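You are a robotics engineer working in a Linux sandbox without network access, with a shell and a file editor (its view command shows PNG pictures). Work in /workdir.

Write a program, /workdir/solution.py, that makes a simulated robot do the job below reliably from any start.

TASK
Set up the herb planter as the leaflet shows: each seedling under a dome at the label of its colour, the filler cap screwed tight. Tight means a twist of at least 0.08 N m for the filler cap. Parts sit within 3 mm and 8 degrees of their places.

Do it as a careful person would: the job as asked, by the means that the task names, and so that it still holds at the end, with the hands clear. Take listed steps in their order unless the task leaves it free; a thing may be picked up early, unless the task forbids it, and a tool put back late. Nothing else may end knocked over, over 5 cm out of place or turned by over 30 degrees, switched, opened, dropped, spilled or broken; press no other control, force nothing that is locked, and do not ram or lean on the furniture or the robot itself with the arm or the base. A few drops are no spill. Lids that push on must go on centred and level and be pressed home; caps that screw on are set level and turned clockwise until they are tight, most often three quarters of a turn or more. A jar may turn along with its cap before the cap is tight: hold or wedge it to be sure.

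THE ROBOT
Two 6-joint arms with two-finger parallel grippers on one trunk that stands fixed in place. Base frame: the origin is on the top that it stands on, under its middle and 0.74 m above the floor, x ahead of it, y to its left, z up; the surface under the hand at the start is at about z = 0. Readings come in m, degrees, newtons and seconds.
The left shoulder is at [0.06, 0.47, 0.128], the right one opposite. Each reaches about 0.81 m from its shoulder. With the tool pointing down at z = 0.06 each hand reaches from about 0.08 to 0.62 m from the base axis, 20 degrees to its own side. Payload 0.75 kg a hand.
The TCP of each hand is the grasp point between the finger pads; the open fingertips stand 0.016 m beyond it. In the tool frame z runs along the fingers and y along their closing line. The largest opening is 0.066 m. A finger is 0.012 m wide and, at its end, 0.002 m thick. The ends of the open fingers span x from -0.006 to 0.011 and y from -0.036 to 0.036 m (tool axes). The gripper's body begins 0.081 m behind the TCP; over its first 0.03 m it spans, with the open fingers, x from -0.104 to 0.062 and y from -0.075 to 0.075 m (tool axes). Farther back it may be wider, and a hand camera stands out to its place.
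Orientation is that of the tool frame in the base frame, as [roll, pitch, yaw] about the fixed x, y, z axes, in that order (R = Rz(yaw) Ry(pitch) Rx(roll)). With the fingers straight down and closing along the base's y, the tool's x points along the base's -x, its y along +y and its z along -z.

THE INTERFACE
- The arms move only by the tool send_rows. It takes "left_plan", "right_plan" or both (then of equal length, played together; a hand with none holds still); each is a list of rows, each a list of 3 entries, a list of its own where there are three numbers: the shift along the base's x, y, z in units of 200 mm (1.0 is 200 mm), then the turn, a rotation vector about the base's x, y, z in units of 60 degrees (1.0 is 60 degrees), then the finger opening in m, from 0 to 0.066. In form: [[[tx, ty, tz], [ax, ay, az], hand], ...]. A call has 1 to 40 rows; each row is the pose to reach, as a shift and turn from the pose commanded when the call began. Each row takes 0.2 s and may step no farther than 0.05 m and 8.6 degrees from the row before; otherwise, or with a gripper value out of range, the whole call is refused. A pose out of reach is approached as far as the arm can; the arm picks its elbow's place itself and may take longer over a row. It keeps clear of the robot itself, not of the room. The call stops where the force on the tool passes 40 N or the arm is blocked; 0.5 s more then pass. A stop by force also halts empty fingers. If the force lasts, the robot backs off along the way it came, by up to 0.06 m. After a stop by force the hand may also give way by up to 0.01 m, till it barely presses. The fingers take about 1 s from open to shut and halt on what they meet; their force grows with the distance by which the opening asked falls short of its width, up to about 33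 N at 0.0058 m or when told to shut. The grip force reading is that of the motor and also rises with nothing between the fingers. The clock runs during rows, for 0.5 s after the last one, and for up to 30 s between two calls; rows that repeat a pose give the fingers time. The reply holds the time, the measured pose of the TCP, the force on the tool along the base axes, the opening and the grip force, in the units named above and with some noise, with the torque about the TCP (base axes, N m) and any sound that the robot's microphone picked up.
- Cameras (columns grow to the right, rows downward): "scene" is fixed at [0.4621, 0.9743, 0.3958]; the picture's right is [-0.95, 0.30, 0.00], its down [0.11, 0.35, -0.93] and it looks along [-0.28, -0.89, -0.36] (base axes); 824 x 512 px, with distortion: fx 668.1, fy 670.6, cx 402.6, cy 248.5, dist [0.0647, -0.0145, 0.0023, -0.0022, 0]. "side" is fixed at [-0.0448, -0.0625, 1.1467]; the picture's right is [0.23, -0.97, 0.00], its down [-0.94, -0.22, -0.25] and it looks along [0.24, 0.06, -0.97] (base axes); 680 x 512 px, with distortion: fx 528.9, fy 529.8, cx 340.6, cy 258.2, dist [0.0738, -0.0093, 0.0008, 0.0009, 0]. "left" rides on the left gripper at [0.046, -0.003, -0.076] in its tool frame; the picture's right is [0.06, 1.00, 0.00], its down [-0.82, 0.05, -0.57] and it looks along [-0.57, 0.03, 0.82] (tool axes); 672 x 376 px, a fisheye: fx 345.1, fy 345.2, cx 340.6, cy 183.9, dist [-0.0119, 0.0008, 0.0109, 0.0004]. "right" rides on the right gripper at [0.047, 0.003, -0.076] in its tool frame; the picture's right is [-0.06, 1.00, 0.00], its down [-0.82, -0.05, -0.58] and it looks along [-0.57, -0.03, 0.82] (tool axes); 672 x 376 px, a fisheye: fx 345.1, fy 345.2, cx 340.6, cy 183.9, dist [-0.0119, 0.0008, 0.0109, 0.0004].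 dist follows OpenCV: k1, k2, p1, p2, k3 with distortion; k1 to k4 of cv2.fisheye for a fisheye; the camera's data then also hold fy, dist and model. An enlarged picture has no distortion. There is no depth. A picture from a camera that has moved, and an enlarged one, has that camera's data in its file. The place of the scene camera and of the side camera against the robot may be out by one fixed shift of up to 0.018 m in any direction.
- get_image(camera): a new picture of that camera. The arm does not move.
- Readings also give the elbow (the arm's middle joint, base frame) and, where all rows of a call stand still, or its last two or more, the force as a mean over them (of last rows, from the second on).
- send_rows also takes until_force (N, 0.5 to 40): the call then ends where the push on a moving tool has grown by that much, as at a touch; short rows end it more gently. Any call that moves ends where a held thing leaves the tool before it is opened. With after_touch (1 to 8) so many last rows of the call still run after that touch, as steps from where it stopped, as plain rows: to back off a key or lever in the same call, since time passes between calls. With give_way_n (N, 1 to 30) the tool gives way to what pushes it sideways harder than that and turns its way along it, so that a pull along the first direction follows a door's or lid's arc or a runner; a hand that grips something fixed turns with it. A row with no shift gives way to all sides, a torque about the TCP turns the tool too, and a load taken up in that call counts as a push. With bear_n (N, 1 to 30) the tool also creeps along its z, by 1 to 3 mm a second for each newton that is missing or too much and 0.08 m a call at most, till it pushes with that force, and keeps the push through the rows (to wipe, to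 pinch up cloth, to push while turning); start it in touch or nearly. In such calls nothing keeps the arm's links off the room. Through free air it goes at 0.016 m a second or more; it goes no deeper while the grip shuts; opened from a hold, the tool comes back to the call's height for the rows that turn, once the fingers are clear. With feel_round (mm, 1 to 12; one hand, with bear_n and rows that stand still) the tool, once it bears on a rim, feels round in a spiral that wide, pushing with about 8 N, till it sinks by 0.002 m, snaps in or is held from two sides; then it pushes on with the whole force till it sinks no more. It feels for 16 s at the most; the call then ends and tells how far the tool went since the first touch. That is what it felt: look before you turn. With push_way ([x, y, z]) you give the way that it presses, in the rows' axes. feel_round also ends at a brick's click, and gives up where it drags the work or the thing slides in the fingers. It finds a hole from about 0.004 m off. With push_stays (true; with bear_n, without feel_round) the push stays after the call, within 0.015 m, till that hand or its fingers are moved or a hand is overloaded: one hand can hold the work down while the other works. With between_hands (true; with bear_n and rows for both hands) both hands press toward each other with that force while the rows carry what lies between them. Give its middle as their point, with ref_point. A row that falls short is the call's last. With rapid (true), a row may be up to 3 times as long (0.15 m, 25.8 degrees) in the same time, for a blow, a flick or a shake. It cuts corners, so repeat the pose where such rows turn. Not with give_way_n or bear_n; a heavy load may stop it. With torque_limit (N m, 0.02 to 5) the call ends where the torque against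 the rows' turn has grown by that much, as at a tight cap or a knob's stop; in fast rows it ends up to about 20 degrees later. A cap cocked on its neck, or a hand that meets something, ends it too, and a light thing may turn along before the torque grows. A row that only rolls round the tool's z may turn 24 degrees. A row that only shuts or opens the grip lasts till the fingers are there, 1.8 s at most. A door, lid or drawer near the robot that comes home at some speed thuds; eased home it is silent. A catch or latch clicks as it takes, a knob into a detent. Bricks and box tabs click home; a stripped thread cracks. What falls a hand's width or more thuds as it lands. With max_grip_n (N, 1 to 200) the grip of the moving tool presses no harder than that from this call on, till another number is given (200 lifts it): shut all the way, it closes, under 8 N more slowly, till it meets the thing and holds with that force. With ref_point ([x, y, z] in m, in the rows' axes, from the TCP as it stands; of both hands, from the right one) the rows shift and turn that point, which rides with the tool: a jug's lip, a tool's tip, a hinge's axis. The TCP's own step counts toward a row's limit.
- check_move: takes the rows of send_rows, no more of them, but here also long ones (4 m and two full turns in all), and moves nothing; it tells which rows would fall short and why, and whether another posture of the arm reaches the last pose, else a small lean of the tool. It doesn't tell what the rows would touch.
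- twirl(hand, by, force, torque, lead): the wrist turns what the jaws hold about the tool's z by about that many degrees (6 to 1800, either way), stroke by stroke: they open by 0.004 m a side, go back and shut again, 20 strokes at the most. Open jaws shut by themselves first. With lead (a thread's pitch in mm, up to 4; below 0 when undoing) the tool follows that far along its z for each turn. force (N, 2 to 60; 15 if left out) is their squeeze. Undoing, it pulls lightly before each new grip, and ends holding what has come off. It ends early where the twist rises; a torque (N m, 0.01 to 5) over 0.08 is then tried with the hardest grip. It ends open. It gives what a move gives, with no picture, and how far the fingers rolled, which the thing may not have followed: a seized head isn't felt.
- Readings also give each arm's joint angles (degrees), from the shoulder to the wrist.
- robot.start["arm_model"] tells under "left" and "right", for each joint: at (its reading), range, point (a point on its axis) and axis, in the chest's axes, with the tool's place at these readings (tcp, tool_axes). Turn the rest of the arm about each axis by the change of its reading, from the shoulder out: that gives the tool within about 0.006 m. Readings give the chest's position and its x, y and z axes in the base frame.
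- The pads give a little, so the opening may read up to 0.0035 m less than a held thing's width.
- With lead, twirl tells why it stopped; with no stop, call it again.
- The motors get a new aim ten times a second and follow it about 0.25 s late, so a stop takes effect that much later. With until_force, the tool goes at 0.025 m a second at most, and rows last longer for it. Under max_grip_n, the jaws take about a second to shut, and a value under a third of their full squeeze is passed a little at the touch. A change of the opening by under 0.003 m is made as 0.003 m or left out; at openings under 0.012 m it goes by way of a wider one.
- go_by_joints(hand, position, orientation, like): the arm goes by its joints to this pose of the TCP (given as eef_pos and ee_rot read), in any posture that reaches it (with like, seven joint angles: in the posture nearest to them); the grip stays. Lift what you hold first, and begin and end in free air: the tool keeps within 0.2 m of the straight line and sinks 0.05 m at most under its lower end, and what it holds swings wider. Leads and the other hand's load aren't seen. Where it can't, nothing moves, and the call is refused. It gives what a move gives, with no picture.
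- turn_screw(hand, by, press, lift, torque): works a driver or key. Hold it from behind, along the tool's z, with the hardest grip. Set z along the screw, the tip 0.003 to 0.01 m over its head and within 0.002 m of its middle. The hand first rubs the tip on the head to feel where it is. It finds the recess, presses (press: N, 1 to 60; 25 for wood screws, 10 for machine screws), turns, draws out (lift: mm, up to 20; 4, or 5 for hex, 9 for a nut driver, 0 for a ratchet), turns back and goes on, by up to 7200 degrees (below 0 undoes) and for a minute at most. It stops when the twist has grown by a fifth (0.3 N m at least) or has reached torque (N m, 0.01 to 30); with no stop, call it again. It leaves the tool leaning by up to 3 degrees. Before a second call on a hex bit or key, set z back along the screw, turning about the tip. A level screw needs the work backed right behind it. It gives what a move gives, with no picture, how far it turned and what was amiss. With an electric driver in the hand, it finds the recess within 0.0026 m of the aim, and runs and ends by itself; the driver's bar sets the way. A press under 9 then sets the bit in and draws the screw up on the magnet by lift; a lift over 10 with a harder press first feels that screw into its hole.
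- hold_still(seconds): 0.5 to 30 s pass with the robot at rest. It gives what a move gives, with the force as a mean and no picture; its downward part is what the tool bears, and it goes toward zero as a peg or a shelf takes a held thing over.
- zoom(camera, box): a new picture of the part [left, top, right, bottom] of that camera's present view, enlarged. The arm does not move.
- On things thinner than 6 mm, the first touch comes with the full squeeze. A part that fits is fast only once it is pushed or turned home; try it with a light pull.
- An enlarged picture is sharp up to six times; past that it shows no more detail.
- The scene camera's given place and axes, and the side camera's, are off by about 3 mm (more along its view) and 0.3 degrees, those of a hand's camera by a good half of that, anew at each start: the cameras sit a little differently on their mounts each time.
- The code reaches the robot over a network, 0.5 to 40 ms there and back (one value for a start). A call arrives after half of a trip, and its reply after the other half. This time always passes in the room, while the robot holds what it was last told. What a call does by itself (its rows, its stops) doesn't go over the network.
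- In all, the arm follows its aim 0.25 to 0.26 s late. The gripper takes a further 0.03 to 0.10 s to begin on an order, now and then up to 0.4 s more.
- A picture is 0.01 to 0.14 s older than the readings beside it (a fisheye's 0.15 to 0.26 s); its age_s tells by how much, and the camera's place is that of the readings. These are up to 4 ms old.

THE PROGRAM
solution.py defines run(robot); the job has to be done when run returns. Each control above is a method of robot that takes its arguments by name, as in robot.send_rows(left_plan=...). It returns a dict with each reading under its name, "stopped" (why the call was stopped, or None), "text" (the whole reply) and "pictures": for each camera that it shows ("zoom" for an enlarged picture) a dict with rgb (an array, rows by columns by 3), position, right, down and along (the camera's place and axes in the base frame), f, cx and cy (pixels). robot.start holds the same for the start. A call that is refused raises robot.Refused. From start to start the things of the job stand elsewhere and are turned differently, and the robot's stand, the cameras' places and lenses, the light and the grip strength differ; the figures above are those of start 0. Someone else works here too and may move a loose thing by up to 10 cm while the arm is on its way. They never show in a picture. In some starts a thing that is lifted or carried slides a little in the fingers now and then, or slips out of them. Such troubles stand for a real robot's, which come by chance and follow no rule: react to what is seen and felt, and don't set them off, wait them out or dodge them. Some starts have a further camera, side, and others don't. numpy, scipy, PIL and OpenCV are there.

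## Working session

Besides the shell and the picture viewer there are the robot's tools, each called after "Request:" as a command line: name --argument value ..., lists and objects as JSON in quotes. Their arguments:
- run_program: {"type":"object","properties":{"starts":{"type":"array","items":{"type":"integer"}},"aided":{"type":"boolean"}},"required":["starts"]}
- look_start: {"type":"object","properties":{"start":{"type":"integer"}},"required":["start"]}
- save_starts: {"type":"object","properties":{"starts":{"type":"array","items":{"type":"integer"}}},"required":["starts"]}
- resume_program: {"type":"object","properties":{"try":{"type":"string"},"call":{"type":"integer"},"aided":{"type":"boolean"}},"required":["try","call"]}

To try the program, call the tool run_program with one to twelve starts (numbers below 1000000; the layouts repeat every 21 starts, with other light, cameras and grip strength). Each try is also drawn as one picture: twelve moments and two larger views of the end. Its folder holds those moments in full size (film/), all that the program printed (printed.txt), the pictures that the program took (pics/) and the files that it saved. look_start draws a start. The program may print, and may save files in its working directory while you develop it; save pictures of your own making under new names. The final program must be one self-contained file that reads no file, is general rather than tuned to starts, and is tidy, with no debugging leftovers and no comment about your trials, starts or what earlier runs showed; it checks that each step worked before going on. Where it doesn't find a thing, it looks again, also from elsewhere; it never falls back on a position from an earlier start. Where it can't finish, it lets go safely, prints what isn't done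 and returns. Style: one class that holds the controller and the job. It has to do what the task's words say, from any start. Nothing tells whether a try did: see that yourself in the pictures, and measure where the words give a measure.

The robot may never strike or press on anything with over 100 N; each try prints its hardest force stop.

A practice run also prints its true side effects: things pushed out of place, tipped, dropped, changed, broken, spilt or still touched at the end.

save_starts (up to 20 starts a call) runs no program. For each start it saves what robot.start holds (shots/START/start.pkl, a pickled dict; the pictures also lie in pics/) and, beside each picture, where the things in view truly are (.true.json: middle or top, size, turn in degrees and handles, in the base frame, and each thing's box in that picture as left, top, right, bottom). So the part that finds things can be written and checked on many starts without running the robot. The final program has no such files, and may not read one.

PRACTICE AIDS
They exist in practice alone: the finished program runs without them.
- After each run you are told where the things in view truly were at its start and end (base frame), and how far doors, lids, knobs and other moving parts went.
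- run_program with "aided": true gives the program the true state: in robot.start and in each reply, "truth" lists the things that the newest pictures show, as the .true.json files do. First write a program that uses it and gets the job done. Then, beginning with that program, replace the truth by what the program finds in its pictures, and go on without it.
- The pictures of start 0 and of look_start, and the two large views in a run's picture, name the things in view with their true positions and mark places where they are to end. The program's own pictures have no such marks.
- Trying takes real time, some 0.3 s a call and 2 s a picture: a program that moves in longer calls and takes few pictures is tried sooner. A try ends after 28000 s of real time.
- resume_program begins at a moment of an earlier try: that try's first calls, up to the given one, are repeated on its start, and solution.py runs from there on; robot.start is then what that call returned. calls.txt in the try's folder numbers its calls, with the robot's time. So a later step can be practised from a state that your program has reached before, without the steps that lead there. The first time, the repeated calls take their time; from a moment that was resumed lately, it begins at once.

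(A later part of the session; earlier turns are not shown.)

```bash
cd /workdir && cat src/e_ways.py dev.py build.py
```

```text
# ------------------------------------------------------------------ how each part is found and handled

# The colour that gives a thing away, that patch's height and width (mm), and the share of its edges that must show.
CUES = {"deck": ("wood", 14, 90, 0.62), "tank": ("white", 35, 100, 0.62), "hood": ("white", 18, 30, 0.62),
        "stand": ("wood", 28, 60, 0.7), "tray": ("black", 24, 50, 0.6), "cap": ("blue", 14, 30, 0.65),
        "float": ("red", 55, 8, 0.65), "cup": ("black", 40, 50, 0.55), "dome": ("white", 66, 14, 0.65),
        "post": ("white", 80, 20, 0.55), "sleeve": ("white", 34, 30, 0.55), "leaflet": ("white", 0, 100, 0.4),
        **{herb: (herb, 46, 12, 0.5) for herb in HERBS}}
GLASS_CUE = ("glass", 30, 45)  # for a dome whose knob is underneath
# How many turns about its own z leave a thing the same; round things count as 24.
SYMMETRY = {"deck": 1, "hood": 1, "leaflet": 1, "tank": 2, "tray": 2, "post": 2, "stand": 4}
# How far a part that fell is tipped (degrees): leaning on something, lying, and upside down.
FALLS = {"cup": (35, 72.4, 180), "dome": (35, 90, 136), "cap": (45, 90, 180), "float": (45, 96.8), "post": (45, 90),
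         **{herb: (35, 81.8) for herb in HERBS}}
LOOSE = ("stand", "hood", "tray", "cap", "float", *HERBS, *(f"{kind} {k}" for kind in ("cup", "dome") for k in (1, 2, 3)))
# The first views of the left hand, mirrored for the right: the point (x, y) and distance (m), slant and bearing.
SURVEY = ((0.43, 0, 0.4, 20, 0), (0.25, 0, 0.36, 10, 0), (0.36, 0, 0.36, 35, 90), (0.33, 0, 0.34, 25, -45),
          *((x, y, 0.34, 25, 0) for x, y in ((0.4, 0.36), (0.26, 0.3), (0.12, 0.26), (0.54, 0.4), (0.38, 0.56))))
GRID = [(x, y, 0.03) for y in (-0.5, -0.3, -0.1, 0.1, 0.3, 0.5) for x in (0.12, 0.3, 0.48)]  # for a further search
# How far a thing may have gone unnoticed: standing, in the fingers (tool axes), and the planter as a whole.
NUDGE, SLIP, SHOVE = spread((6, 6, 2), (2, 2, 4)), spread((3, 1, 4), (2, 6, 2)), spread((6, 6, 0.1), (0.02, 0.02, 2))
SWAY = spread(0.1, (1.2, 1.2, 0.6))  # the post's play in its socket
WEIGHT = {"deck": 0.21, "hood": 0.12}  # against that of the arm; the other parts weigh next to nothing
DECK_TOP = 0.078
SAFE_HEIGHT = 0.18  # above all things; the arms keep to it while one is not found
FINGERTIP = np.array([3.5, 0, 17]) * MM
TIGHT, CAP_PITCH = 0.13, 3.3  # the twist that the cap must stand (N m), and how far it sinks in a turn (mm)


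def grips_on(kind, floor, width, at=(0, 0), flipped=False):
    """Grips on a part from above, or with flipped from its foot, at many leans: each the tool's frame in the part's
    axes, the width between the fingers, their opening before, and the point that they pinch. The fingers go as
    far as height floor; width is the part's measure there along y, or along x and y if both serve (mm)."""
    base, grips = frame(np.array([*at, floor]) * MM, rot([np.pi * flipped, 0, 0])), []
    for lean in np.arange(-90, 91, 7.5) * DEG:
        axes = tool_axes(0, lean)
        x, _, z = (FINGERS[0]["points"] @ axes.T).T / MM
        back = axes[0] @ [3.5 + np.clip(lean / (8 * DEG), -2, 2), 0, 17]
        if abs(lean) > 35 * DEG:  # the fingertips must not reach the table under a part that lies on it
            back = np.sign(lean) * ((np.sign(lean) * x).max() - min(np.min(width) / 3, 6))
        for k, yaw in enumerate(np.arange(0, 360 / SYMMETRY.get(kind, 24), 180 / np.size(width)) * DEG):
            span = np.ravel(width)[-1 - k % np.size(width)] * MM
            grips.append(dict(hold=base @ frame(yaw=yaw) @ frame(np.array([-back, 0, -z.min()]) * MM, axes), width=span,
                              opening=min(WIDE_OPEN, span + 0.02), point=apply(base, UP * 5 * MM)))
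    return grips


def handling(kind, floor, width, force, entry, rise, slack, twist=0.0, at=(0, 0)):
    """How a part is gripped and fitted. It meets its seat entry above home, where it may be slack off the middle,
    and is free at rise (all mm). Where it sticks it is twisted to and fro by twist degrees."""
    count = SYMMETRY.get(kind, 24)
    return dict(grips=grips_on(kind, floor, width, at), turns=joint(2, np.arange(count) * 2 * np.pi / count),
                force=force, entry=entry * MM, rise=rise * MM, slack=slack * MM, twist=twist * DEG)


HANDLING = {"float": handling("float", 69, 7.8, 25, 26, 78, 1.2),
            "deck": handling("deck", 18, 26, 200, 23, 45, 1.5, 0.4, SOCKET),
            "cap": handling("cap", 3, 33.2, 20, 6, 30, 1.2),
            "cup": handling("cup", 41.5, 51.4, 15, 10, 50, 2.0),
            "dome": handling("dome", 58.5, 14, 20, 9, 55, 1.5),
            "post": handling("post", 132, (20, 12), 200, 27, 45, 1.2, 2.0),
            "hood": handling("hood", 15.5, (34, 26), 200, 26, 42, 1.2, 2.0),
            **{herb: handling(herb, 46, 38.2, 15, 10, 58, 2.0) for herb in HERBS}}
# Further grips for parts that have fallen over.
SPARE_GRIPS = {"float": grips_on("float", 34, 7.8), "post": grips_on("post", 95, (20, 12)),
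               "cup": grips_on("cup", 20, 41, flipped=True), "cap": grips_on("cap", 13, 33.2, flipped=True),
               "dome": grips_on("dome", 22, 57.4) + grips_on("dome", 20, 57.4, flipped=True)}


def seat(at, height):
    return frame(np.array([*at, height]) * MM)


def resting(kind, lean, stride):
    """Poses of a thing on the table's origin, tipped by lean and turned in steps of stride (degrees)."""
    if not lean:
        return joint(2, np.arange(0, 360 / SYMMETRY.get(kind, 360), stride) * DEG)
    faces = [frame(R=rot([lean * DEG, 0, 0])) @ frame(yaw=spin) for spin in (0, np.pi / 2)[:1 + (kind in SYMMETRY)]]
    return np.vstack([joint(2, np.arange(0, 360 if lean < 180 else 1, stride) * DEG)
                      @ moved(T, -UP * apply(T, SHAPES[kind]["corners"])[:, 2].min()) for T in faces])


def hull_mask(view, things):
    """The pixels that things (shape, pose in the camera's axes) cover."""
    mask = np.zeros(view["rgb"].shape[:2], np.uint8)
    for model, pose in things:
        for piece in model["solids"]:
            points = apply(pose, piece["skin"])
            points = points[points[:, 2] > 0.01]
            if len(points) > 2:
                cv2.fillConvexPoly(mask, cv2.convexHull(project(view["lens"], points).astype(np.int32)), 1)
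    return cv2.dilate(mask, np.ones((7, 7), np.uint8)) > 0


def on_level(view, eye, pixels, height):
    """Where the rays of pixels, from a camera at frame eye, meet a level plane."""
    way = rays(view["lens"], pixels) @ eye[:3, :3].T
    return eye[:3, 3] + way * (eye[2, 3] - height) / np.maximum(-way[..., 2:], 1e-3)


def cue_spots(view, eye, colour, width, height, known):
    """Places at a height where a patch of a colour shows that the known things do not explain."""
    rows, columns = view["rgb"].shape[:2]
    grid = on_level(view, eye, np.stack(np.meshgrid(np.arange(2, columns, 4), np.arange(2, rows, 4)), -1), height)
    inside = ((grid[..., :2] > TABLE[0]) & (grid[..., :2] < TABLE[1])).all(-1)
    inside &= np.linalg.norm(grid - eye[:3, 3], axis=-1) < 0.62
    patch = colour_map(view, COLOUR_ID[colour]) * ~hull_mask(view, known)
    patch *= cv2.resize(inside.astype(np.float32), (columns, rows))
    size = 0.3 * width * MM * view["lens"]["f"] / (1.15 * (eye[2, 3] - height))
    heat = cv2.GaussianBlur(patch, (0, 0), size) - 0.5 * cv2.GaussianBlur(patch, (0, 0), 3 * size)
    for _ in range(6 if width < 20 else 4):
        _, peak, _, pixel = cv2.minMaxLoc(heat)
        if peak < 0.15:
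            return
        cv2.circle(heat, pixel, int(4 * size + 6), 0, -1)
        yield on_level(view, eye, pixel, height)


def sweep(view, eye, model, poses, reach):
    """Shifts each of a model's poses over the table to where its outline fits best; the best come first."""
    stride = max(3 * MM, reach / 12)
    line_up = np.arange(-reach, reach + 1e-6, stride)
    shifts = np.stack(np.meshgrid(line_up, line_up, 0), -1).reshape(-1, 3)
    rng, lens, found = np.random.default_rng(0), view["lens"], []
    for T in poses:
        pose = inv(eye) @ T
        _, P, D, inner, outer, length = contour(model, inv(pose)[:3, 3], lens["f"])
        length = length * (inner != outer)
        if not length.any():
            continue
        pick = rng.choice(len(P), 70, p=length / length.sum())
        X = apply(pose, P[pick])
        normal = unit(project(lens, apply(pose, P[pick] + D[pick] * 1e-4)) - project(lens, X))[:, ::-1] * [-1, 1]
        gap = max(1.5, 0.8 * stride * lens["f"] / np.linalg.norm(X.mean(0)))
        score = outline_score(view, project(lens, X + (shifts @ eye[:3, :3])[:, None]), normal, inner[pick], gap)
        found.append((score.max() / len(pick), moved(T, shifts[score.argmax()])))
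    return sorted(found, key=lambda entry: -entry[0])


def band_colour(view, pose):
    """Which herb's colour the band of a seedling at this pose has."""
    eye = inv(pose)[:3, 3]
    angles = np.arctan2(eye[1], eye[0]) + np.linspace(-0.9, 0.9, 15)
    band = np.stack([19.1 * np.cos(angles), 19.1 * np.sin(angles), np.full(15, 46.0)], 1) * MM
    pixels = project(view["lens"], apply(pose, band))[None]
    votes = [sample(colour_map(view, COLOUR_ID[herb]), pixels).mean() for herb in HERBS]
    return HERBS[np.argmax(votes)] if max(votes) > 0.35 else None




# ================================================================== development wrapper (not in the final program)
import pickle, time, traceback, os, base64, zlib
np.set_printoptions(precision=2, suppress=True, linewidth=220, floatmode='fixed', sign=' ')
KIND={'planter tank':'tank','planter deck':'deck','level float':'float','planting cup':'cup','basil seedling':'green','shiso seedling':'purple','chive seedling':'yellow','seedling dome':'dome','lamp post':'post','lamp hood':'hood','filler cap':'cap','post holder':'stand','seedling holder':'tray'}
def truthT(t):
    T=frame([t['centre'][0],t['centre'][1],t['foot_top_z'][0]],yaw=t['yaw']*DEG)
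    return T@frame([0,.0295,0]) if t['name']=='lamp hood' else T
RESUME=None
SABOTAGE={}
class Dev(Planter):
    def __init__(s,robot):
        s.n=0; s.t0=time.time(); s.f=open('dev.txt','w'); s.logf=open('log.pkl','wb'); s.truth=robot.start.get('truth') or []; s.time=0; s.im=None
        s.seen=[dict(t) for t in s.truth]; os.makedirs('v',exist_ok=True); s.keep('start',{},robot.start); s.resumed=bool(RESUME)
        if RESUME:
            s.__dict__.update(pickle.loads(zlib.decompress(base64.b64decode(RESUME)))); s.robot=robot; s.resumed=True
            robot.start=dict(robot.start,pictures=s.lenses); s.shapes=dict(SHAPES,deck=deck_shape(s.labels or ()))
            for n,v in s.nodes.items(): v['shape']=s.shapes.get(n.split()[0])
            s.fixtures=[(MAST,np.eye(4))]+[(ARM_BASE,frame(a['shoulder'][:3,3]*[1,1,0])) for a in s.arms.values()]
        else:
            s.lenses={h:dict(robot.start['pictures'][h],rgb=np.zeros(robot.start['pictures'][h]['rgb'].shape[:2],bool)) for h in HANDS}; super().__init__(robot)
    def keep(s,control,args,r):
        pickle.dump(dict(r,control=control,args=args,n=s.n,pictures={c:dict(p) for c,p in r.get('pictures',{}).items() if control in('start','get_image','zoom')}),s.logf); s.logf.flush()
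    def note(s,*a):
        print('%4d %5.0f %5.0f'%(s.n,s.time,time.time()-s.t0),*[('%.4f'%x if isinstance(x,float) else x) for x in a],file=s.f,flush=True)
    def call(s,control,**a):
        s.n+=1
        try: r=super().call(control,**a)
        except RuntimeError: s.n-=1; raise
        s.keep(control,a,r); s.time=r.get('t',s.time)
        if 'truth' in r: s.truth=r['truth']
        extra=[l for l in r['text'].split('\n') if l and 'joints allow' not in l and not l.startswith(('left_','right_','chest','t:'))]
        if control=='send_rows' and (r.get('stopped') or extra): s.note('REPLY',r.get('stopped'),extra)
        return r
    def flush_view(s):
        if s.im is not None: cv2.imwrite(s.im[0],s.im[1],[cv2.IMWRITE_JPEG_QUALITY,85])
        s.im=None
    def look(s,hand,*a,**k):
        s.flush_view(); v=super().look(hand,*a,**k); sc=2 if v['blur']==1 else 1
        s.im=['v/%04d.jpg'%s.n,cv2.resize(np.clip(v['rgb'][...,::-1]*1.2,0,255).astype(np.uint8),None,fx=sc,fy=sc,interpolation=cv2.INTER_CUBIC),sc]
        cv2.putText(s.im[1],'%d %s'%(s.n,hand),(5,20),0,.7,(0,255,255),2); s.note('look',hand,'zoom' if sc==1 else '','tcp',s.place(hand)[:3,3]*1e3); return v
    def measure(s,view,name,leeway):
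        r=super().measure(view,name,leeway); s.fits.append(r); return r
    fits=[]
    def true_of(s,name):
        kind=name.split()[0]; c=[t for t in s.truth if KIND.get(t['name'])==kind]
        if c: mid=apply(s.place(name),SHAPES[kind]['middle']); return min(c,key=lambda t:np.linalg.norm(mid-t['centre']))
    def true_error(s,name):
        kind=name.split()[0]; T=s.place(name); t=s.true_of(name)
        if not t: return ''
        e=(apply(T,SHAPES[kind]['middle'])-t['centre'])/MM
        return 'err %s tilt %.1f/%s'%(e,tilt(T)/DEG,t['tilt'])+(' yaw %.1f'%(wrap(heading(T)-t['yaw']*DEG,2*np.pi/SYMMETRY[kind])/DEG) if kind in SYMMETRY else '')
    def track(s,view,name,leeway=None):
        s.fits=[]; ok=super().track(view,name,leeway); rs=[r for r in s.fits if r]
        if rs:
            r=rs[-1] if len(rs)>1 and rs[-1]['share']>rs[0]['share']+.08 else rs[0]; sc=s.im[2] if s.im else 1
            for u,q,e in zip(project(view['lens'],apply(r['pose'],r['edges']['P'])),r['quality'],r['residual']) if s.im else ():
                cv2.circle(s.im[1],tuple(int(x) for x in np.round(((u+.5)*sc-.5)*8)),7,(0,255,0) if q>.25 and abs(e)<1.2*view['blur'] else (0,0,255) if q>.25 else (255,0,255),-1,shift=3)
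            s.note('   ',name.ljust(7),ok,'sh %.2f len %3d shown %.2f chi %4.1f'%(r['share'],r['length'],r['shown'],r['surprise']),'d',r['d'][:3]/MM,r['d'][3:]/DEG,s.true_error(name))
        elif leeway is not None: s.note('   ',name.ljust(7),ok)
        return ok
    def search(s,view,name):
        super().search(view,name)
        if name in s.things(): s.note('FOUND',name,s.place(name)[:3,3]/MM,s.true_error(name))
    def search_fallen(s,view,name):
        t=time.time(); s.note('FALLEN?',name); super().search_fallen(view,name)
        if name in s.things(): s.note('FOUND fallen',name,s.place(name)[:3,3]/MM,s.true_error(name))
    def pick(s,hand,name,hold):
        super().pick(hand,name,hold); rng=s.__dict__.setdefault('rng',np.random.default_rng(int(abs(s.arms['left']['mount'][:3].sum())*1e7)))
        if name not in s.__dict__.setdefault('spoilt',[]) and rng.random()<SABOTAGE.get(name.split()[0],0):
            s.spoilt.append(name); T=s.place(hand); w=rng.standard_normal(3)*[1,1,0]; goal=s.place('tank')[:3,3]; d=(goal-T[:3,3])*[1,1,0]
            shift=unit(d)*rng.choice([0,.03,.06,np.linalg.norm(d)],p=[.25,.3,.3,.15])+UP*rng.uniform(.01,.05)
            if np.linalg.norm(shift)>.1: shift[2]=max(0,.13-s.place(name)[2,3])
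            q=s.posture(hand,frame(T[:3,3]+shift,rot(unit(w)*rng.uniform(10,28)*DEG)@T[:3,:3]))
            if np.isfinite(strain(q)) and s.room(hand,q).min()>.004:
                s.travel(hand,q); s.note('SABOTAGE',name,s.place(name)[:3,3]/MM,'tilt %.0f'%(tilt(s.place(name))/DEG)); s.grip(hand,WIDE_OPEN); s.arms[hand]['opening']=0.
                raise RuntimeError('sabotage')
    def steer(s,hand,goal,free=True):
        super().steer(hand,goal,free); m=(goal-s.place(hand))[:3,3]; s.note('steer',hand,'free' if free else 'touch','miss',m/MM,'rot',motion(s.place(hand),goal)[3:]/DEG,'z %.1f'%(goal[2,3]/MM))
    def wiggle(s,hand,name,*a):
        s.note('WIGGLE',name,a[-1]); super().wiggle(hand,name,*a)
    def lower(s,hand,name,parent,home):
        s.note('OVER',name,parent,motion(s.place(parent)@home,s.place(name))/np.r_[[MM]*3,[DEG]*3],s.true_error(name),'|',s.true_error(parent) if parent!='table' else ''); return super().lower(hand,name,parent,home)
    def dropped(s,hand):
        name=s.arms[hand]['holds']; s.note('DROPPED',name,s.place(name)[:3,3]/MM); super().dropped(hand); s.note('DROPPED to',s.nodes[name]['parent'])
    def travel(s,hand,goal):
        super().travel(hand,goal); s.note('travel',hand,'miss',(goal-s.arms[hand]['q'])/DEG,'q',s.arms[hand]['q']/DEG)
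    def grip(s,hand,opening,**k):
        super().grip(hand,opening,**k); s.note('grip',hand,float(opening),'width %.1f'%(s.arms[hand]['width']/MM))
    def doubt(s,a,b):
        d=super().doubt(a,b); s.note('doubt',a,b,'%.2f'%(d[0]/MM)); return d
    def plan(s,name,goal):
        w=super().plan(name,goal); s.note('PLAN',name,w['hand'],'lean %.0f'%(np.arcsin(w['grip']['hold'][2,0])/DEG),'w %.0f z %.0f'%(w['grip']['width']/MM,w['grip']['point'][2]/MM),'cost %.1f'%w['cost'],None if w['spot'] is None else (w['spot'][:2,3].round(2).tolist(),round(tilt(w['spot'])/DEG))); return w
    def attempt(s,action,*a):
        def logged(*a):
            try: return action(*a)
            except RuntimeError as e: s.note('TROUBLE',e); raise
            except ValueError: s.note('TROUBLE BUG',traceback.format_exc()[-700:].replace('\n',' | ')); raise
        return super().attempt(logged,*a)
    def state(s):
        for h,a in s.arms.items(): s.note(h,'offsets',a['error'][:6]/DEG,'base',(s.place(h+' base')[:3,3]-a['shoulder'][:3,3])/MM,'mount',motion(a['mount'],s.nodes[h+' camera']['pose'])[:3]/MM)
        for name in s.things():
            s.note('  =',name.ljust(7),s.nodes[name]['parent'].ljust(7),s.nodes[name]['pose'][:3,3]/MM,'yaw %.1f'%(heading(s.nodes[name]['pose'])/DEG),s.true_error(name) if name not in('leaflet','sleeve') else '')
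    def save(s,tag):
        keep={k:v for k,v in s.__dict__.items() if k not in('robot','f','logf','im','fits','t0','shapes','fixtures')}
        keep['nodes']={k:dict(v,shape=None) for k,v in s.nodes.items()}
        pickle.dump(keep,open('state_%04d.pkl'%s.n,'wb')); s.note('STATE',tag,s.n)
    def survey(s):
        if not s.resumed: super().survey(); s.state(); s.note('MISSING',s.missing())
    def finish(s,name,parent,home):
        s.save('before '+name); ok=super().finish(name,parent,home)
        s.note('DONE' if ok else 'FAILED',name,*((motion(home,s.nodes[name]['pose'])[:3]/MM,motion(home,s.nodes[name]['pose'])[3:]/DEG,s.true_of(name)) if name in s.nodes else ()))
        if not ok and SABOTAGE and name!='deck': s.__dict__.setdefault('skipped',[]).append(name); return True
        return ok
    def remaining(s):
        sk=s.__dict__.get('skipped',[]); return [x for x in super().remaining() if x[0] not in sk and x[1] not in sk]
    def run(s):
        try: super().run()
        except Exception:
            s.note(traceback.format_exc()); print(traceback.format_exc()[-600:])
        finally:
            s.flush_view(); s.state(); print('calls',s.n,'real %.0f'%(time.time()-s.t0))
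def run(robot):
    Dev(robot).run()
import sys,glob,base64,zlib
s=''.join(open(f).read() for f in sorted(glob.glob('/workdir/src/[a-z]_*.py')))
if 'dev' in sys.argv:
    d=open('/workdir/dev.py').read()
    for a in sys.argv:
        if a.endswith('.pkl'): d=d.replace('RESUME=None','RESUME=%r'%base64.b64encode(zlib.compress(open(a,'rb').read())))
        if a.startswith('{'): d=d.replace('SABOTAGE={}','SABOTAGE='+a)
    s+=d
open('/workdir/solution.py','w').write(s); compile(s,'solution.py','exec'); print(len(s.split('\n')),'lines')
```

```bash
cd /workdir && sed -n 1,300p src/f_planter.py
```

```text
class Planter:
    """The controller and the job.

    All that is known is kept as a tree of frames (arm bases, hands, cameras, things) with one covariance, so
    that each picture corrects both the things' places and the arms' own errors. A step that goes wrong raises
    RuntimeError; the job then looks again and tries anew.
    """

    def __init__(self, robot):
        self.robot, self.nodes, self.cov, self.arms = robot, {}, np.zeros((0, 0)), {}
        self.floor, self.labels, self.shapes = SAFE_HEIGHT, None, dict(SHAPES)
        self.gone, self.searches, self.refuted, self.done, self.trouble = set(), {}, [], [], None
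        self.fixtures = [(MAST, np.eye(4))]
        for hand in HANDS:
            shoulder = frame(robot.start["chest position"] + np.array([0.06, 0.47 * SIDE[hand], 0]))
            mount = inv(read_frame(robot.start, hand)) @ camera_frame(robot.start["pictures"][hand])
            self.arms[hand] = dict(shoulder=shoulder, mount=mount, q=np.zeros(6), error=np.zeros(18), lead=np.zeros(12),
                                   lead_cov=np.zeros((18, 18)), opening=WIDE_OPEN, gain=np.ones(3), holds=None,
                                   mishaps=[])
            self.fixtures.append((ARM_BASE, frame(shoulder[:3, 3] * [1, 1, 0])))
            self.add(hand + " base", "table", shoulder, spread((8, 2.5, 2), (0.15, 0.3, 0.01)))
            self.add(hand, hand + " base", np.eye(4), np.diag(JOINT_ERROR ** 2))
            self.add(hand + " camera", hand, mount, spread(1.9, 0.2))
        self.read(robot.start)
        for hand in HANDS:
            self.guess_command(hand)

    # -------------------------------------------------------------- what is known

    def add(self, name, parent, pose, cov, kind=None):
        """Enters a frame that rides on its parent and is known within cov."""
        if name not in self.nodes:
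            size = len(self.cov)
            self.cov = np.pad(self.cov, (0, len(cov)))
            self.nodes[name] = dict(at=slice(size, size + len(cov)), J=np.eye(6))
        node = self.nodes[name]
        node.update(parent=parent, pose=pose, kind=kind, shape=self.shapes.get(kind), how=HANDLING.get(kind))
        self.cov[node["at"]] = self.cov[:, node["at"]] = 0
        self.cov[node["at"], node["at"]] = cov

    def place(self, name):
        return np.eye(4) if name == "table" else self.place(self.nodes[name]["parent"]) @ self.nodes[name]["pose"]

    def things(self):
        """The things whose place is known."""
        return [name for name, node in self.nodes.items() if node["kind"] and self.nodes[self.root(name)]["kind"]]

    def root(self, name):
        """The thing on the table, or in a hand, that a thing rides on."""
        parent = self.nodes[name]["parent"]
        return name if parent in ("table", *HANDS) else self.root(parent)

    def loose(self, name):
        """Whether a thing stands on the table, or has been set in its place and bears nothing."""
        bears = any(node["parent"] == name for node in self.nodes.values())
        return self.nodes[name]["parent"] == "table" or name in self.done and not bears

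    def relation(self, a, b):
        """The pose of b in a's axes, and how it changes with the errors of all frames."""
        T, H = self.place(b), np.zeros((6, len(self.cov)))
        for name, sign in ((a, -1), (b, 1)):
            while name != "table":
                node = self.nodes[name]
                H[:, node["at"]] += sign * adjoint(inv(T) @ self.place(name)) @ node["J"]
                name = node["parent"]
        return inv(self.place(a)) @ T, H

    def attach(self, name, parent):
        """Lets a thing ride on another from now on."""
        node = self.nodes[name]
        node["pose"], H = self.relation(parent, name)
        node["parent"] = parent
        self.cov[node["at"]] = H @ self.cov
        self.cov[:, node["at"]] = self.cov @ H.T

    def turn_frame(self, name, angle):
        """Turns the frame of a thing that looks the same either way."""
        node, A = self.nodes[name], adjoint(frame(yaw=-angle))
        node["pose"] = node["pose"] @ frame(yaw=angle)
        self.cov[node["at"]] = A @ self.cov[node["at"]]
        self.cov[:, node["at"]] = self.cov[:, node["at"]] @ A.T

    def loosen(self, name, cov):
        at = self.nodes[name]["at"]
        self.cov[at, at] += cov

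    def correct(self, change):
        for name, node in self.nodes.items():
            if name in self.arms:
                self.arms[name]["error"] += change[node["at"]]
                self.pose_hand(name)
            else:
                node["pose"] = node["pose"] @ step(change[node["at"]])

    def observe(self, a, b, info, vector):
        """Takes in a measurement of b's motion against a, given as information matrix and vector."""
        before, total = self.relation(a, b)[0], np.zeros(len(self.cov))
        for _ in range(3):
            T, H = self.relation(a, b)
            gain = self.cov @ H.T @ np.linalg.inv(np.eye(6) + info @ H @ self.cov @ H.T)
            change = gain @ (vector - info @ (motion(before, T) - H @ total)) - total
            self.correct(change)
            total += change
            if np.abs(change).max() < 2e-3:
                break
        self.cov -= gain @ info @ H @ self.cov
        self.cov = (self.cov + self.cov.T) / 2

    def constrain(self, a, b, rows, offsets, deviations):
        """Takes in that b's motion against a, along each of rows, is about that offset."""
        weighted = np.array(rows, float).T / np.square(deviations)
        self.observe(a, b, weighted @ rows, weighted @ offsets)

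    def doubt(self, a, b):
        """The greatest standard deviation of b's origin against a across b's z, and its bearing."""
        H = self.relation(a, b)[1][:2]
        values, axes = np.linalg.eigh(H @ self.cov @ H.T)
        x, y = self.place(b)[:2, :2] @ axes[:, 1]
        return np.sqrt(values[1]), np.arctan2(y, x)

    def slip(self, name):
        """How far a held part may slide between the fingertips and swing about them, in its own axes."""
        tool = inv(self.nodes[name]["pose"])
        return centred(SLIP, apply(tool, FINGERTIP), tool[:3, :3])

    def nudge(self, name):
        """How far a standing or lying thing may have gone unnoticed, in its own axes."""
        return centred(NUDGE, (0, 0, 0), self.place(name)[:3, :3].T)

    def pose_hand(self, hand):
        arm, node = self.arms[hand], self.nodes[hand]
        offset, sag, play = arm["error"].reshape(3, 6)
        arm["bias"] = offset + sag * arm["lever"] + play
        node["pose"], J = forward(arm["q"] + arm["bias"])
        node["J"] = np.hstack([J, J * arm["lever"], J])

    def read(self, reply):
        """Takes in the readings; what was known of a joint's play fades as the joint turns."""
        for hand, arm in self.arms.items():
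            arm["tool"] = read_frame(reply, hand)
            q = inverse(inv(arm["shoulder"]) @ arm["tool"])
            kept = np.exp(-np.maximum(np.abs(q - arm["q"]) - 0.1 * DEG, 0) / (4 * DEG))
            at = np.arange(12, 18) + self.nodes[hand]["at"].start
            self.cov[at] *= kept[:, None]
            self.cov[:, at] *= kept
            self.cov[at, at] += (1 - kept ** 2) * JOINT_ERROR[12:] ** 2
            arm["error"][12:] *= kept
            arm.update(q=q, lever=leverage(q), width=reply[hand + "_grip_width"])
            self.pose_hand(hand)

    # -------------------------------------------------------------- room to move

    def posture(self, hand, tools):
        """The joint readings at which the tool truly is at these frames."""
        return inverse(inv(self.place(hand + " base")) @ tools) - self.arms[hand]["bias"]

    def body(self, hand, q):
        """The frames of upper arm, forearm and tool at these joint readings."""
        frames = links(q + self.arms[hand]["bias"])
        return [self.place(hand + " base") @ frames[k] for k in (1, 2, -1)]

    def arm_shapes(self, hand):
        upper, fore, tool = self.body(hand, self.arms[hand]["q"])
        fingers = [(finger, tool @ T) for finger, T in finger_frames(self.arms[hand]["width"])]
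        return [(LINK, upper), (LINK, fore), (PALM, tool)] + fingers

    def standing(self, without=()):
        return [(self.nodes[name]["shape"], self.place(name)) for name in self.things() if name not in without]

    def bulk(self, without):
        """All that is in the way but one thing; a lost thing counts as being where it was last."""
        return [(node["shape"], self.place(name)) for name, node in self.nodes.items()
                if node["shape"] and name != without] + self.fixtures

    def room(self, hand, q):
        """At each of these postures, how near the arm and what it holds come to each obstacle, and last to the floor."""
        arm = self.arms[hand]
        points = hand_points(arm["width"])
        if arm["holds"]:
            node = self.nodes[arm["holds"]]
            points = np.vstack([points, apply(node["pose"], node["shape"]["points"])])
        _, fore, tool = self.body(hand, q)
        points = np.concatenate([carried(tool, points), carried(fore, LINK["points"])], -2)
        return np.concatenate([gaps(points, self.bulk(arm["holds"]) + self.arm_shapes(OTHER[hand])),
                               points[..., 2:].min(-2) - self.floor], -1)

    def route(self, hand, goal, effort=0):
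        """The postures to pass on the way to goal, and what share of the wanted room that way lacks. If no plain
        way is free, that many bends of the best one are tried."""
        start, rng = self.arms[hand]["q"], np.random.default_rng(0)
        first, last = self.room(hand, np.array([start, goal]))
        widening = np.r_[np.full(len(first) - 1, 0.15), 0.3]

        def lack(via):
            path = np.vstack([np.linspace(a, b, 2 + int(np.abs(b - a) @ SWING / 0.02))
                              for a, b in zip([start, *via], [*via, goal])])
            gone = np.r_[0, np.cumsum(np.abs(np.diff(path, axis=0)) @ SWING)][:, None]
            wanted = np.minimum(np.minimum(first + widening * gone, last + widening * (gone[-1] - gone)) - 0.003, 0.025)
            return ((wanted - self.room(hand, path)) / np.maximum(wanted, 0.006)).max()

        ways = [[raised(start, height, radius), raised(goal, height, radius)]
                for height, radius in ((0.25, 1), (0.32, 1), (0.39, 1), (0.32, 0.36), (0.45, 0.33), (0.45, 0.22))]
        best, least = [], lack([])
        for k in range(len(ways) + effort):
            if least <= 0:
                break
            if k < len(ways):
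                via = ways[k]
            else:
                bend = rng.standard_normal((2, 6)) * rng.choice([0, 0.03, 0.08], (2, 1)) / SWING
                via = np.clip((best if len(best) else ways[0]) + bend, JOINT_LOW + 3 * DEG, JOINT_HIGH - 3 * DEG)
            lacking = lack(via)
            if lacking < least:
                best, least = via, lacking
        return [*best, goal], least

    # -------------------------------------------------------------- moving

    def call(self, control, **arguments):
        try:
            reply = getattr(self.robot, control)(**arguments)
        except self.robot.Refused as refusal:
            raise RuntimeError(f"{control} was refused: {refusal}") from None
        if "left_eef_pos" in reply:
            self.read(reply)
        return reply

    def leads(self, hand, q):
        """How far each joint's command must lead it to bear its load, and how much further to turn it."""
        arm = self.arms[hand]
        load = leverage(q) * (1 + (WEIGHT.get(arm["holds"], 0.02) if arm["holds"] else 0))
        return SAG[0] + SAG[1] * load + arm["lead"][:6], FRICTION[0] + FRICTION[1] * np.abs(load) + arm["lead"][6:]

    def guess_command(self, hand):
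        """Rows count from the commanded pose, which is not told: at the start and after a stop it is guessed."""
        arm = self.arms[hand]
        arm["command"], J = forward(arm["q"] + 0.7 * self.leads(hand, arm["q"])[0])
        J[:3] = arm["command"][:3, :3] @ J[:3]
        arm["lead_cov"] = np.diag(np.r_[np.zeros(6), LEAD_ERROR] ** 2)
        arm["lead_cov"][:6, :6] = (J * (np.array([0.2, 0.5, 0.3, 0.2, 0.25, 0.3]) * DEG) ** 2) @ J.T

    def learn_leads(self, hand, turned, missed, way):
        """Corrects the commanded pose and the leads by what the joints that were led fell short in free air."""
        arm, led = self.arms[hand], way != 0
        kept = np.r_[np.ones(6), np.full(12, np.exp(-np.abs(turned) @ SWING / 0.4))]
        arm["lead"] *= kept[6:]
        cov = arm["lead_cov"] * np.outer(kept, kept) + np.diag((1 - kept ** 2) * np.r_[np.zeros(6), LEAD_ERROR] ** 2)
        T, J = forward(arm["q"])
        to_joints = np.linalg.inv(np.vstack([T[:3, :3] @ J[:3], J[3:]]))[led]
        H = np.hstack([-to_joints, np.eye(6)[led], np.diag(way)[led]])
        expected = H @ cov @ H.T + to_joints @ spread(0.55, 0.15) @ to_joints.T + np.eye(led.sum()) * (0.04 * DEG) ** 2
        expected *= max(1, missed[led] @ np.linalg.solve(expected, missed[led]) / 20)
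        gain = cov @ H.T @ np.linalg.inv(expected)
        change = gain @ missed[led]
        arm["command"] = moved(arm["command"], change[:3]) @ frame(R=rot(change[3:6]))
        arm["lead"] += change[6:]
        arm["lead_cov"] = cov - gain @ H @ cov

    def send(self, hand, aims, **options):
        """Commands joint angles one after the other, as rows of the tool's poses; returns the last reply."""
        arm, tools = self.arms[hand], []
        for before, aim in zip([inverse(arm["command"]), *aims], aims):
            d = motion(*links(np.array([before, aim]))[-1])
            count = int(max(np.linalg.norm(d[:3]) / 0.042, np.linalg.norm(d[3:]) / (7.8 * DEG))) + 1
            tools += list(links(np.linspace(before, aim, count + 1)[1:])[-1])
        while tools:
            origin, rows = arm["command"], []
            while tools and len(rows) < 40:
                turn = rotvec(tools[0][:3, :3] @ origin[:3, :3].T)
                if np.linalg.norm(turn) > 160 * DEG:
                    break
                arm["command"] = tools.pop(0)
                shift = (arm["command"] - origin)[:3, 3]
                rows.append([(shift / 0.2).tolist(), (turn / (60 * DEG)).tolist(), arm["opening"]])
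            reply = self.call("send_rows", **{hand + "_plan": rows}, **options)
            if reply["stopped"] or "out of reach" in reply["text"]:
                self.guess_command(hand)
                if "torque_limit" in options and "torque" in str(reply["stopped"]):
                    return reply
                raise RuntimeError(f"the {hand} arm was stopped: {reply['stopped'] or 'out of reach'}")
        return reply

    def follow(self, hand, path, free=True, **options):
        """Moves through postures, leading each joint; in free air it learns from where the arm comes to rest."""
        start = reached = self.arms[hand]["q"]
        way, aims = np.zeros(6), []
        for q in path:
            turning = np.abs(q - reached) > 0.025 * DEG
            way, reached = np.where(turning, np.sign(q - reached), way), np.where(turning, q, reached)
            sag, friction = self.leads(hand, reached)
            aims.append(reached + sag + way * friction)
        reply = self.send(hand, aims + [aims[-1], aims[-1], aims[-1] - way * friction * EASE_OFF], **options)
        if free and way.any():
            self.learn_leads(hand, reached - start, reached - self.arms[hand]["q"], way)
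        return reply

    def travel(self, hand, goal):
        """Goes to a posture, over and round what is in the way."""
        corners, lacking = self.route(hand, goal, effort=120)
        if lacking > 0.5:
```

```bash
cd /workdir && sed -n 301,560p src/f_planter.py
```

```text
            raise RuntimeError(f"no free way for the {hand} arm")
        path, last = [], self.arms[hand]["q"]
        for corner in corners:
            turn = np.abs(corner - last)
            if turn.max() > 0.02 * DEG or corner is corners[-1]:
                steps = max(turn @ SWING / 0.05, np.sqrt(turn @ SWING / 0.005), turn.max() / (7 * DEG))
                path += [last + (corner - last) * share for share in eased(steps)]
                last = corner
        self.follow(hand, path)

    def steer(self, hand, goal, free=True):
        """Takes the tool straight to a frame nearby."""
        start = self.place(hand)
        d = motion(start, goal)
        shares = eased(max(np.linalg.norm(d[:3]) / 0.012, np.linalg.norm(d[3:]) / (5 * DEG)))
        self.follow(hand, self.posture(hand, np.array([start @ step(d * share) for share in shares])), free)

    def settle(self, hand, goal, sideways, upward, tip=(0, 0, 0), free=True):
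        """Steers to a frame till a point that rides on the tool is that near its place; returns what is missing."""
        before = 0
        for lenience in 1 + np.arange(6) / 4:
            self.steer(hand, goal, free)
            missing = apply(goal, tip) - apply(self.place(hand), tip)
            there = np.linalg.norm(missing[:2]) < sideways * lenience and abs(missing[2]) < upward * lenience
            blocked = not free and (missing[2] < -0.007 or max(missing[2], before) < -0.003)
            if there or blocked:
                break
            before = missing[2]
        return missing

    def grip(self, hand, opening, **options):
        """Opens or shuts the fingers, with the push taken off the joints."""
        arm = self.arms[hand]
        arm["opening"] = float(opening)
        self.send(hand, [arm["q"] + self.leads(hand, arm["q"])[0]] * (4 if opening else 9), **options)

    def park(self, hand):
        home = self.posture(hand, frame([0.28, 0.44 * SIDE[hand], 0.3], tool_axes(0)))
        if np.abs(home - self.arms[hand]["q"]).max() > 8 * DEG:
            self.travel(hand, home)

    def make_way(self, hand):
        """Parks the other arm, and this one first if it bars that."""
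        try:
            self.park(OTHER[hand])
        except RuntimeError:
            self.park(hand)
            self.park(OTHER[hand])

    # -------------------------------------------------------------- looking

    def look(self, hand, point=None, span=0.1):
        """A picture of the hand's camera; with a point, an enlarged one of that much around it."""
        arm = self.arms[hand]
        if point is None:
            picture = self.call("get_image", camera=hand)["pictures"][hand]
            gain = table_gain(picture["rgb"])
            arm["gain"] = arm["gain"] if gain is None else gain
        else:
            lens = self.robot.start["pictures"][hand]
            point, size = apply(inv(self.place(hand + " camera")), point), np.array(lens["rgb"].shape[1::-1])
            half = np.clip(span / 2 * lens["f"] / np.linalg.norm(point), 45, 180)
            middle = np.clip(project(lens, point), half, size - half)
            box = [int(value) for value in (*(middle - half), *(middle + half))]
            picture = self.call("zoom", camera=hand, box=box)["pictures"]["zoom"]
        return dict(rgb=(picture["rgb"] * arm["gain"]).astype(np.float32), glare=250 * arm["gain"], maps={},
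                    lens=picture, hand=hand, blur=1.0 if point is None else 1.5,
                    turn=inv(camera_frame(picture)) @ arm["tool"] @ arm["mount"])

    def eye(self, view):
        return self.place(view["hand"] + " camera") @ inv(view["turn"])

    def in_sight(self, view, things):
        """Of things (shape, place), those that a view may show, with their poses in its axes."""
        into, lens, near = inv(self.eye(view)), view["lens"], []
        field = np.hypot(lens["cx"], lens["cy"]) / lens["f"]
        for model, T in things:
            middle = apply(into @ T, model["middle"])
            distance = np.linalg.norm(middle)
            if distance < model["radius"] or np.arccos(middle[2] / distance) < field + np.arcsin(model["radius"] / distance):
                near.append((model, into @ T))
        return near

    def robot_shapes(self, view):
        return self.fixtures + self.arm_shapes(OTHER[view["hand"]]) + self.arm_shapes(view["hand"])[-2:]

    def measure(self, view, name, leeway):
        """Fits a thing in a view, allowing for that much more than is known of its place."""
        T, H = self.relation(view["hand"] + " camera", name)
        others = self.in_sight(view, self.standing([name]) + self.robot_shapes(view) + [(WALLS, np.eye(4))])
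        known = H @ self.cov @ H.T
        found = fit(view, self.nodes[name]["shape"], view["turn"] @ T, known + leeway, others)
        if found is None or found["edges"]["weight"].sum() < 14:
            return None
        soften = np.linalg.inv(np.eye(6) + 0.12 * found["info"] @ spread(0.15, 0.08)) * 0.12
        info, vector = soften @ found["info"], soften @ found["vector"]
        surprise = vector @ (np.linalg.solve(info + np.linalg.inv(spread(40, 30)), vector)
                             - np.linalg.solve(np.eye(6) + known @ info, known @ vector))
        return dict(found, info=info, vector=vector, surprise=surprise,
                    good=found["share"] > CUES[self.nodes[name]["kind"]][3])

    def track(self, view, name, leeway=None):
        """Corrects a thing's place from a view: True if it is seen, False if it is not where it should show, and
        None if the view does not show that place. With leeway it may have moved by that much."""
        found = self.measure(view, name, spread(0.4, 0.3))
        if found and leeway is not None:
            farther = self.measure(view, name, leeway)
            if farther and farther["share"] > found["share"] + 0.08:
                found = farther
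        if not found or not found["good"]:
            if found and found["share"] < 0.2 and found["shown"] > 0.7 and self.loose(name):
                self.gone.add(name)
            return found and False
        self.gone.discard(name)
        if found["surprise"] > 22:
            if leeway is None:
                return False
            self.loosen(name, leeway)
        self.observe(view["hand"] + " camera", name, found["info"], found["vector"])
        return True

    def find_tips(self, view):
        """Corrects the camera's place on the hand from the open fingertips."""
        T, H = self.relation(view["hand"] + " camera", view["hand"])
        found = fit(view, TIPS, view["turn"] @ T, H @ self.cov @ H.T + spread(0.3, 0.05))
        if found and found["share"] > 0.75:
            soften = np.linalg.inv(np.eye(6) + 0.3 * found["info"] @ spread((0.3, 0.2, 0.5), 0.2)) * 0.3
            self.observe(view["hand"] + " camera", view["hand"], soften @ found["info"], soften @ found["vector"])

    def viewpoint(self, hand, point, distance, slant, bearing, about):
        """A posture from which the camera sees a point past all things but those that the look is about, as near
        to that distance, that slant from upright and that bearing as it can."""
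        yaws, slants, distances = [a.ravel() for a in np.meshgrid(
            np.arange(24) * 15 * DEG, np.arange(-35, 76, 10) * DEG, distance * np.array([0.8, 1, 1.25, 1.6, 2.1]))]
        sights = np.stack([np.sin(slants) * np.cos(yaws), np.sin(slants) * np.sin(yaws), -np.cos(slants)], 1)
        eyes = point - sights * distances[:, None]
        tools = joint(2, yaws) @ joint(1, SIGHT - slants) @ frame(R=tool_axes(0))
        tools[:, :3, 3] = eyes - tools[:, :3, :3] @ self.nodes[hand + " camera"]["pose"][:3, 3]
        q = self.posture(hand, tools)
        cost = (strain(q) + 4 * np.log(distances / distance) ** 2 + ((np.abs(slants) - slant) / (25 * DEG)) ** 2
                + 0.6 * np.abs(q - self.arms[hand]["q"]) @ SWING)
        if bearing is not None:
            cost += 2 * np.sin(yaws - bearing) ** 2
        order = np.argsort(cost)[:np.isfinite(cost).sum()]
        screens = self.standing(about) + self.fixtures + self.arm_shapes(OTHER[hand])
        for some in np.array_split(order, len(order) // 25 + 1) if len(order) else ():
            lines = eyes[some, None] + (point - eyes[some, None]) * np.linspace(0, 0.9, 30)[:, None]
            for k in some[(self.room(hand, q[some]).min(-1) > 0.03) & (clearance(lines, screens) > 0.008)][:4]:
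                if self.route(hand, q[k])[1] < 0.2:
                    return q[k]
        raise RuntimeError("no place to look from")

    def inspect(self, hand, point, distance, slant=25 * DEG, bearing=None, about=()):
        """Goes to where the hand's camera sees a point, and takes a picture."""
        posture = self.viewpoint(hand, np.array(point, float), distance, slant, bearing, about)
        self.arms[hand]["opening"] = WIDE_OPEN
        self.travel(hand, posture)
        return self.look(hand)

    def nearer_hand(self, point):
        """The empty hand on a point's side, with the other arm out of its way."""
        hand = min(HANDS, key=lambda hand: (bool(self.arms[hand]["holds"]), -SIDE[hand] * point[1]))
        self.make_way(hand)
        return hand

    # -------------------------------------------------------------- planning

    def shyness(self, hand, q):
        """A cost for postures that the robot, going by its readings, would find too near its body, and for those
        like one in which the present step has gone wrong."""
        tools = self.arms[hand]["shoulder"] @ links(q)[-1]
        cost = crowding(clearance(carried(tools, hand_points(WIDE_OPEN)), self.fixtures), 13 * MM, 25 * MM)
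        for T in self.arms[hand]["mishaps"]:
            alike = np.exp(2 * (tools[:, :3, :3] * T[:3, :3]).sum((1, 2)) - 6)
            cost += 0.6 * alike * (np.linalg.norm(tools[:, :3, 3] - T[:3, 3], axis=1) < 0.12)
        return cost

    def grip_costs(self, hand, name, poses, careful, grips=None):
        """The cost of each grip (or of the one it has), and the best turn for it, on a part at each of these poses."""
        node, how = self.nodes[name], self.nodes[name]["how"]
        grips = grips or [dict(node["grip"], hold=inv(node["pose"]))]
        opening = max(grip["opening"] for grip in grips)
        tools = poses[:, None, None] @ how["turns"] @ np.array([grip["hold"] for grip in grips])[:, None]
        costs, palm = np.full(tools.shape[:3], np.inf), tools[..., 2, :3] @ PALM["corners"].T + tools[..., 2, 3:]
        able = np.nonzero((palm.min(-1) > 5 * MM) & (np.abs(tools[..., 2, 1]) < 0.45))
        tools = tools[able]
        q, slant = self.posture(hand, tools), np.arccos(np.clip(-tools[:, 2, 2], -1, 1))
        cost = (strain(q) + 0.5 * strain(self.posture(hand, frame(UP * how["rise"]) @ tools)) + 0.1 * np.abs(q[:, 5])
                + (slant / (40 * DEG)) ** 2 + (slant / (60 * DEG)) ** 6
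                + 0.3 * (tools[:, 2, 0] < -0.1) + (tools[:, 2, 1] / 0.25) ** 2)
        for k, pose in enumerate(poses) if careful else ():
            some, others = (able[0] == k) & np.isfinite(cost), self.bulk(name)
            if some.any():
                fingers = carried(tools[some], hand_points(opening)[len(PALM["points"]):])
                rest = np.hstack([carried(tools[some], PALM["points"]), carried(self.body(hand, q[some])[1], LINK["points"])])
                cost[some] += (crowding(headroom(fingers, others), 0.3 * MM, 6 * MM) + self.shyness(hand, q[some])
                               + crowding(headroom(rest, others + [(node["shape"], pose)]), 5 * MM, 25 * MM))
        costs[able] = cost
        return costs.min(-1), costs.argmin(-1)

    def free_spots(self, name):
        """Poses on the table where a part could be put down; one that is tipped may also be laid down."""
        node = self.nodes[name]
        shifts = np.array([frame([x, y, 0]) for x in np.arange(0.08, 0.58, 0.03) for y in np.arange(-0.45, 0.46, 0.03)])
        spots = (shifts[:, None] @ resting(node["kind"], 0, 15)).reshape(-1, 4, 4)
        if node["kind"] in FALLS and tilt(self.place(name)) > 20 * DEG:
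            lying = (shifts[:, None] @ resting(node["kind"], FALLS[node["kind"]][1], 30)).reshape(-1, 4, 4)
            spots = np.vstack([spots, lying[::7]])
        points = node["shape"]["points"]
        points = points[np.unique((points / 0.025).round(), axis=0, return_index=True)[1]]
        return spots[clearance(carried(spots, points), self.bulk(name)) > 0.02]

    def plan(self, name, goal):
        """How to take a part to its goal, or else to a spot on the table that brings it nearer to that: cost, hand,
        grip and that spot. A part that has fallen over may need two such stops."""
        node, tipped = self.nodes[name], tilt(self.place(name)) > 20 * DEG
        grips = node["how"]["grips"] + SPARE_GRIPS.get(node["kind"], []) * int(tipped)

        def costs(poses, careful):
            return np.stack([self.grip_costs(hand, name, poses, careful, grips) for hand in HANDS], 2)

        (here, onward), (turns, _) = costs(np.array([self.place(name), goal]), True)

        def way(cost, spot=None):
            side, k = np.unravel_index(cost.argmin(), cost.shape)
            hold = node["how"]["turns"][int(turns[side, k])] @ grips[k]["hold"]
            return dict(cost=cost.min(), hand=HANDS[side], grip=dict(grips[k], hold=hold), spot=spot)

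        def by_way_of(spot_costs):
            return here + spot_costs + RELAY_COST + (spot_costs + onward).min((-2, -1), keepdims=True)

        best = way(here + onward)
        spots = self.free_spots(name) if best["cost"] > RELAY_COST + 1 else ()
        if len(spots):
            rough = np.concatenate([costs(some, False)[0] for some in np.array_split(spots, len(spots) // 200 + 1)])
            if tipped:
                onward = np.minimum(onward, rough[spots[:, 2, 2] > 0.99].min(0, initial=np.inf) + RELAY_COST + 1)
            hopes = by_way_of(rough).min((1, 2))
            order = np.argsort(hopes)
            for k in (*order[:45], *order[spots[order, 2, 2] < 0.99][:25]):
                if hopes[k] < best["cost"] - 0.3:
                    option = way(by_way_of(costs(spots[k:k + 1], True)[0, 0]), spots[k])
                    best = option if option["cost"] < best["cost"] else best
        return best
```

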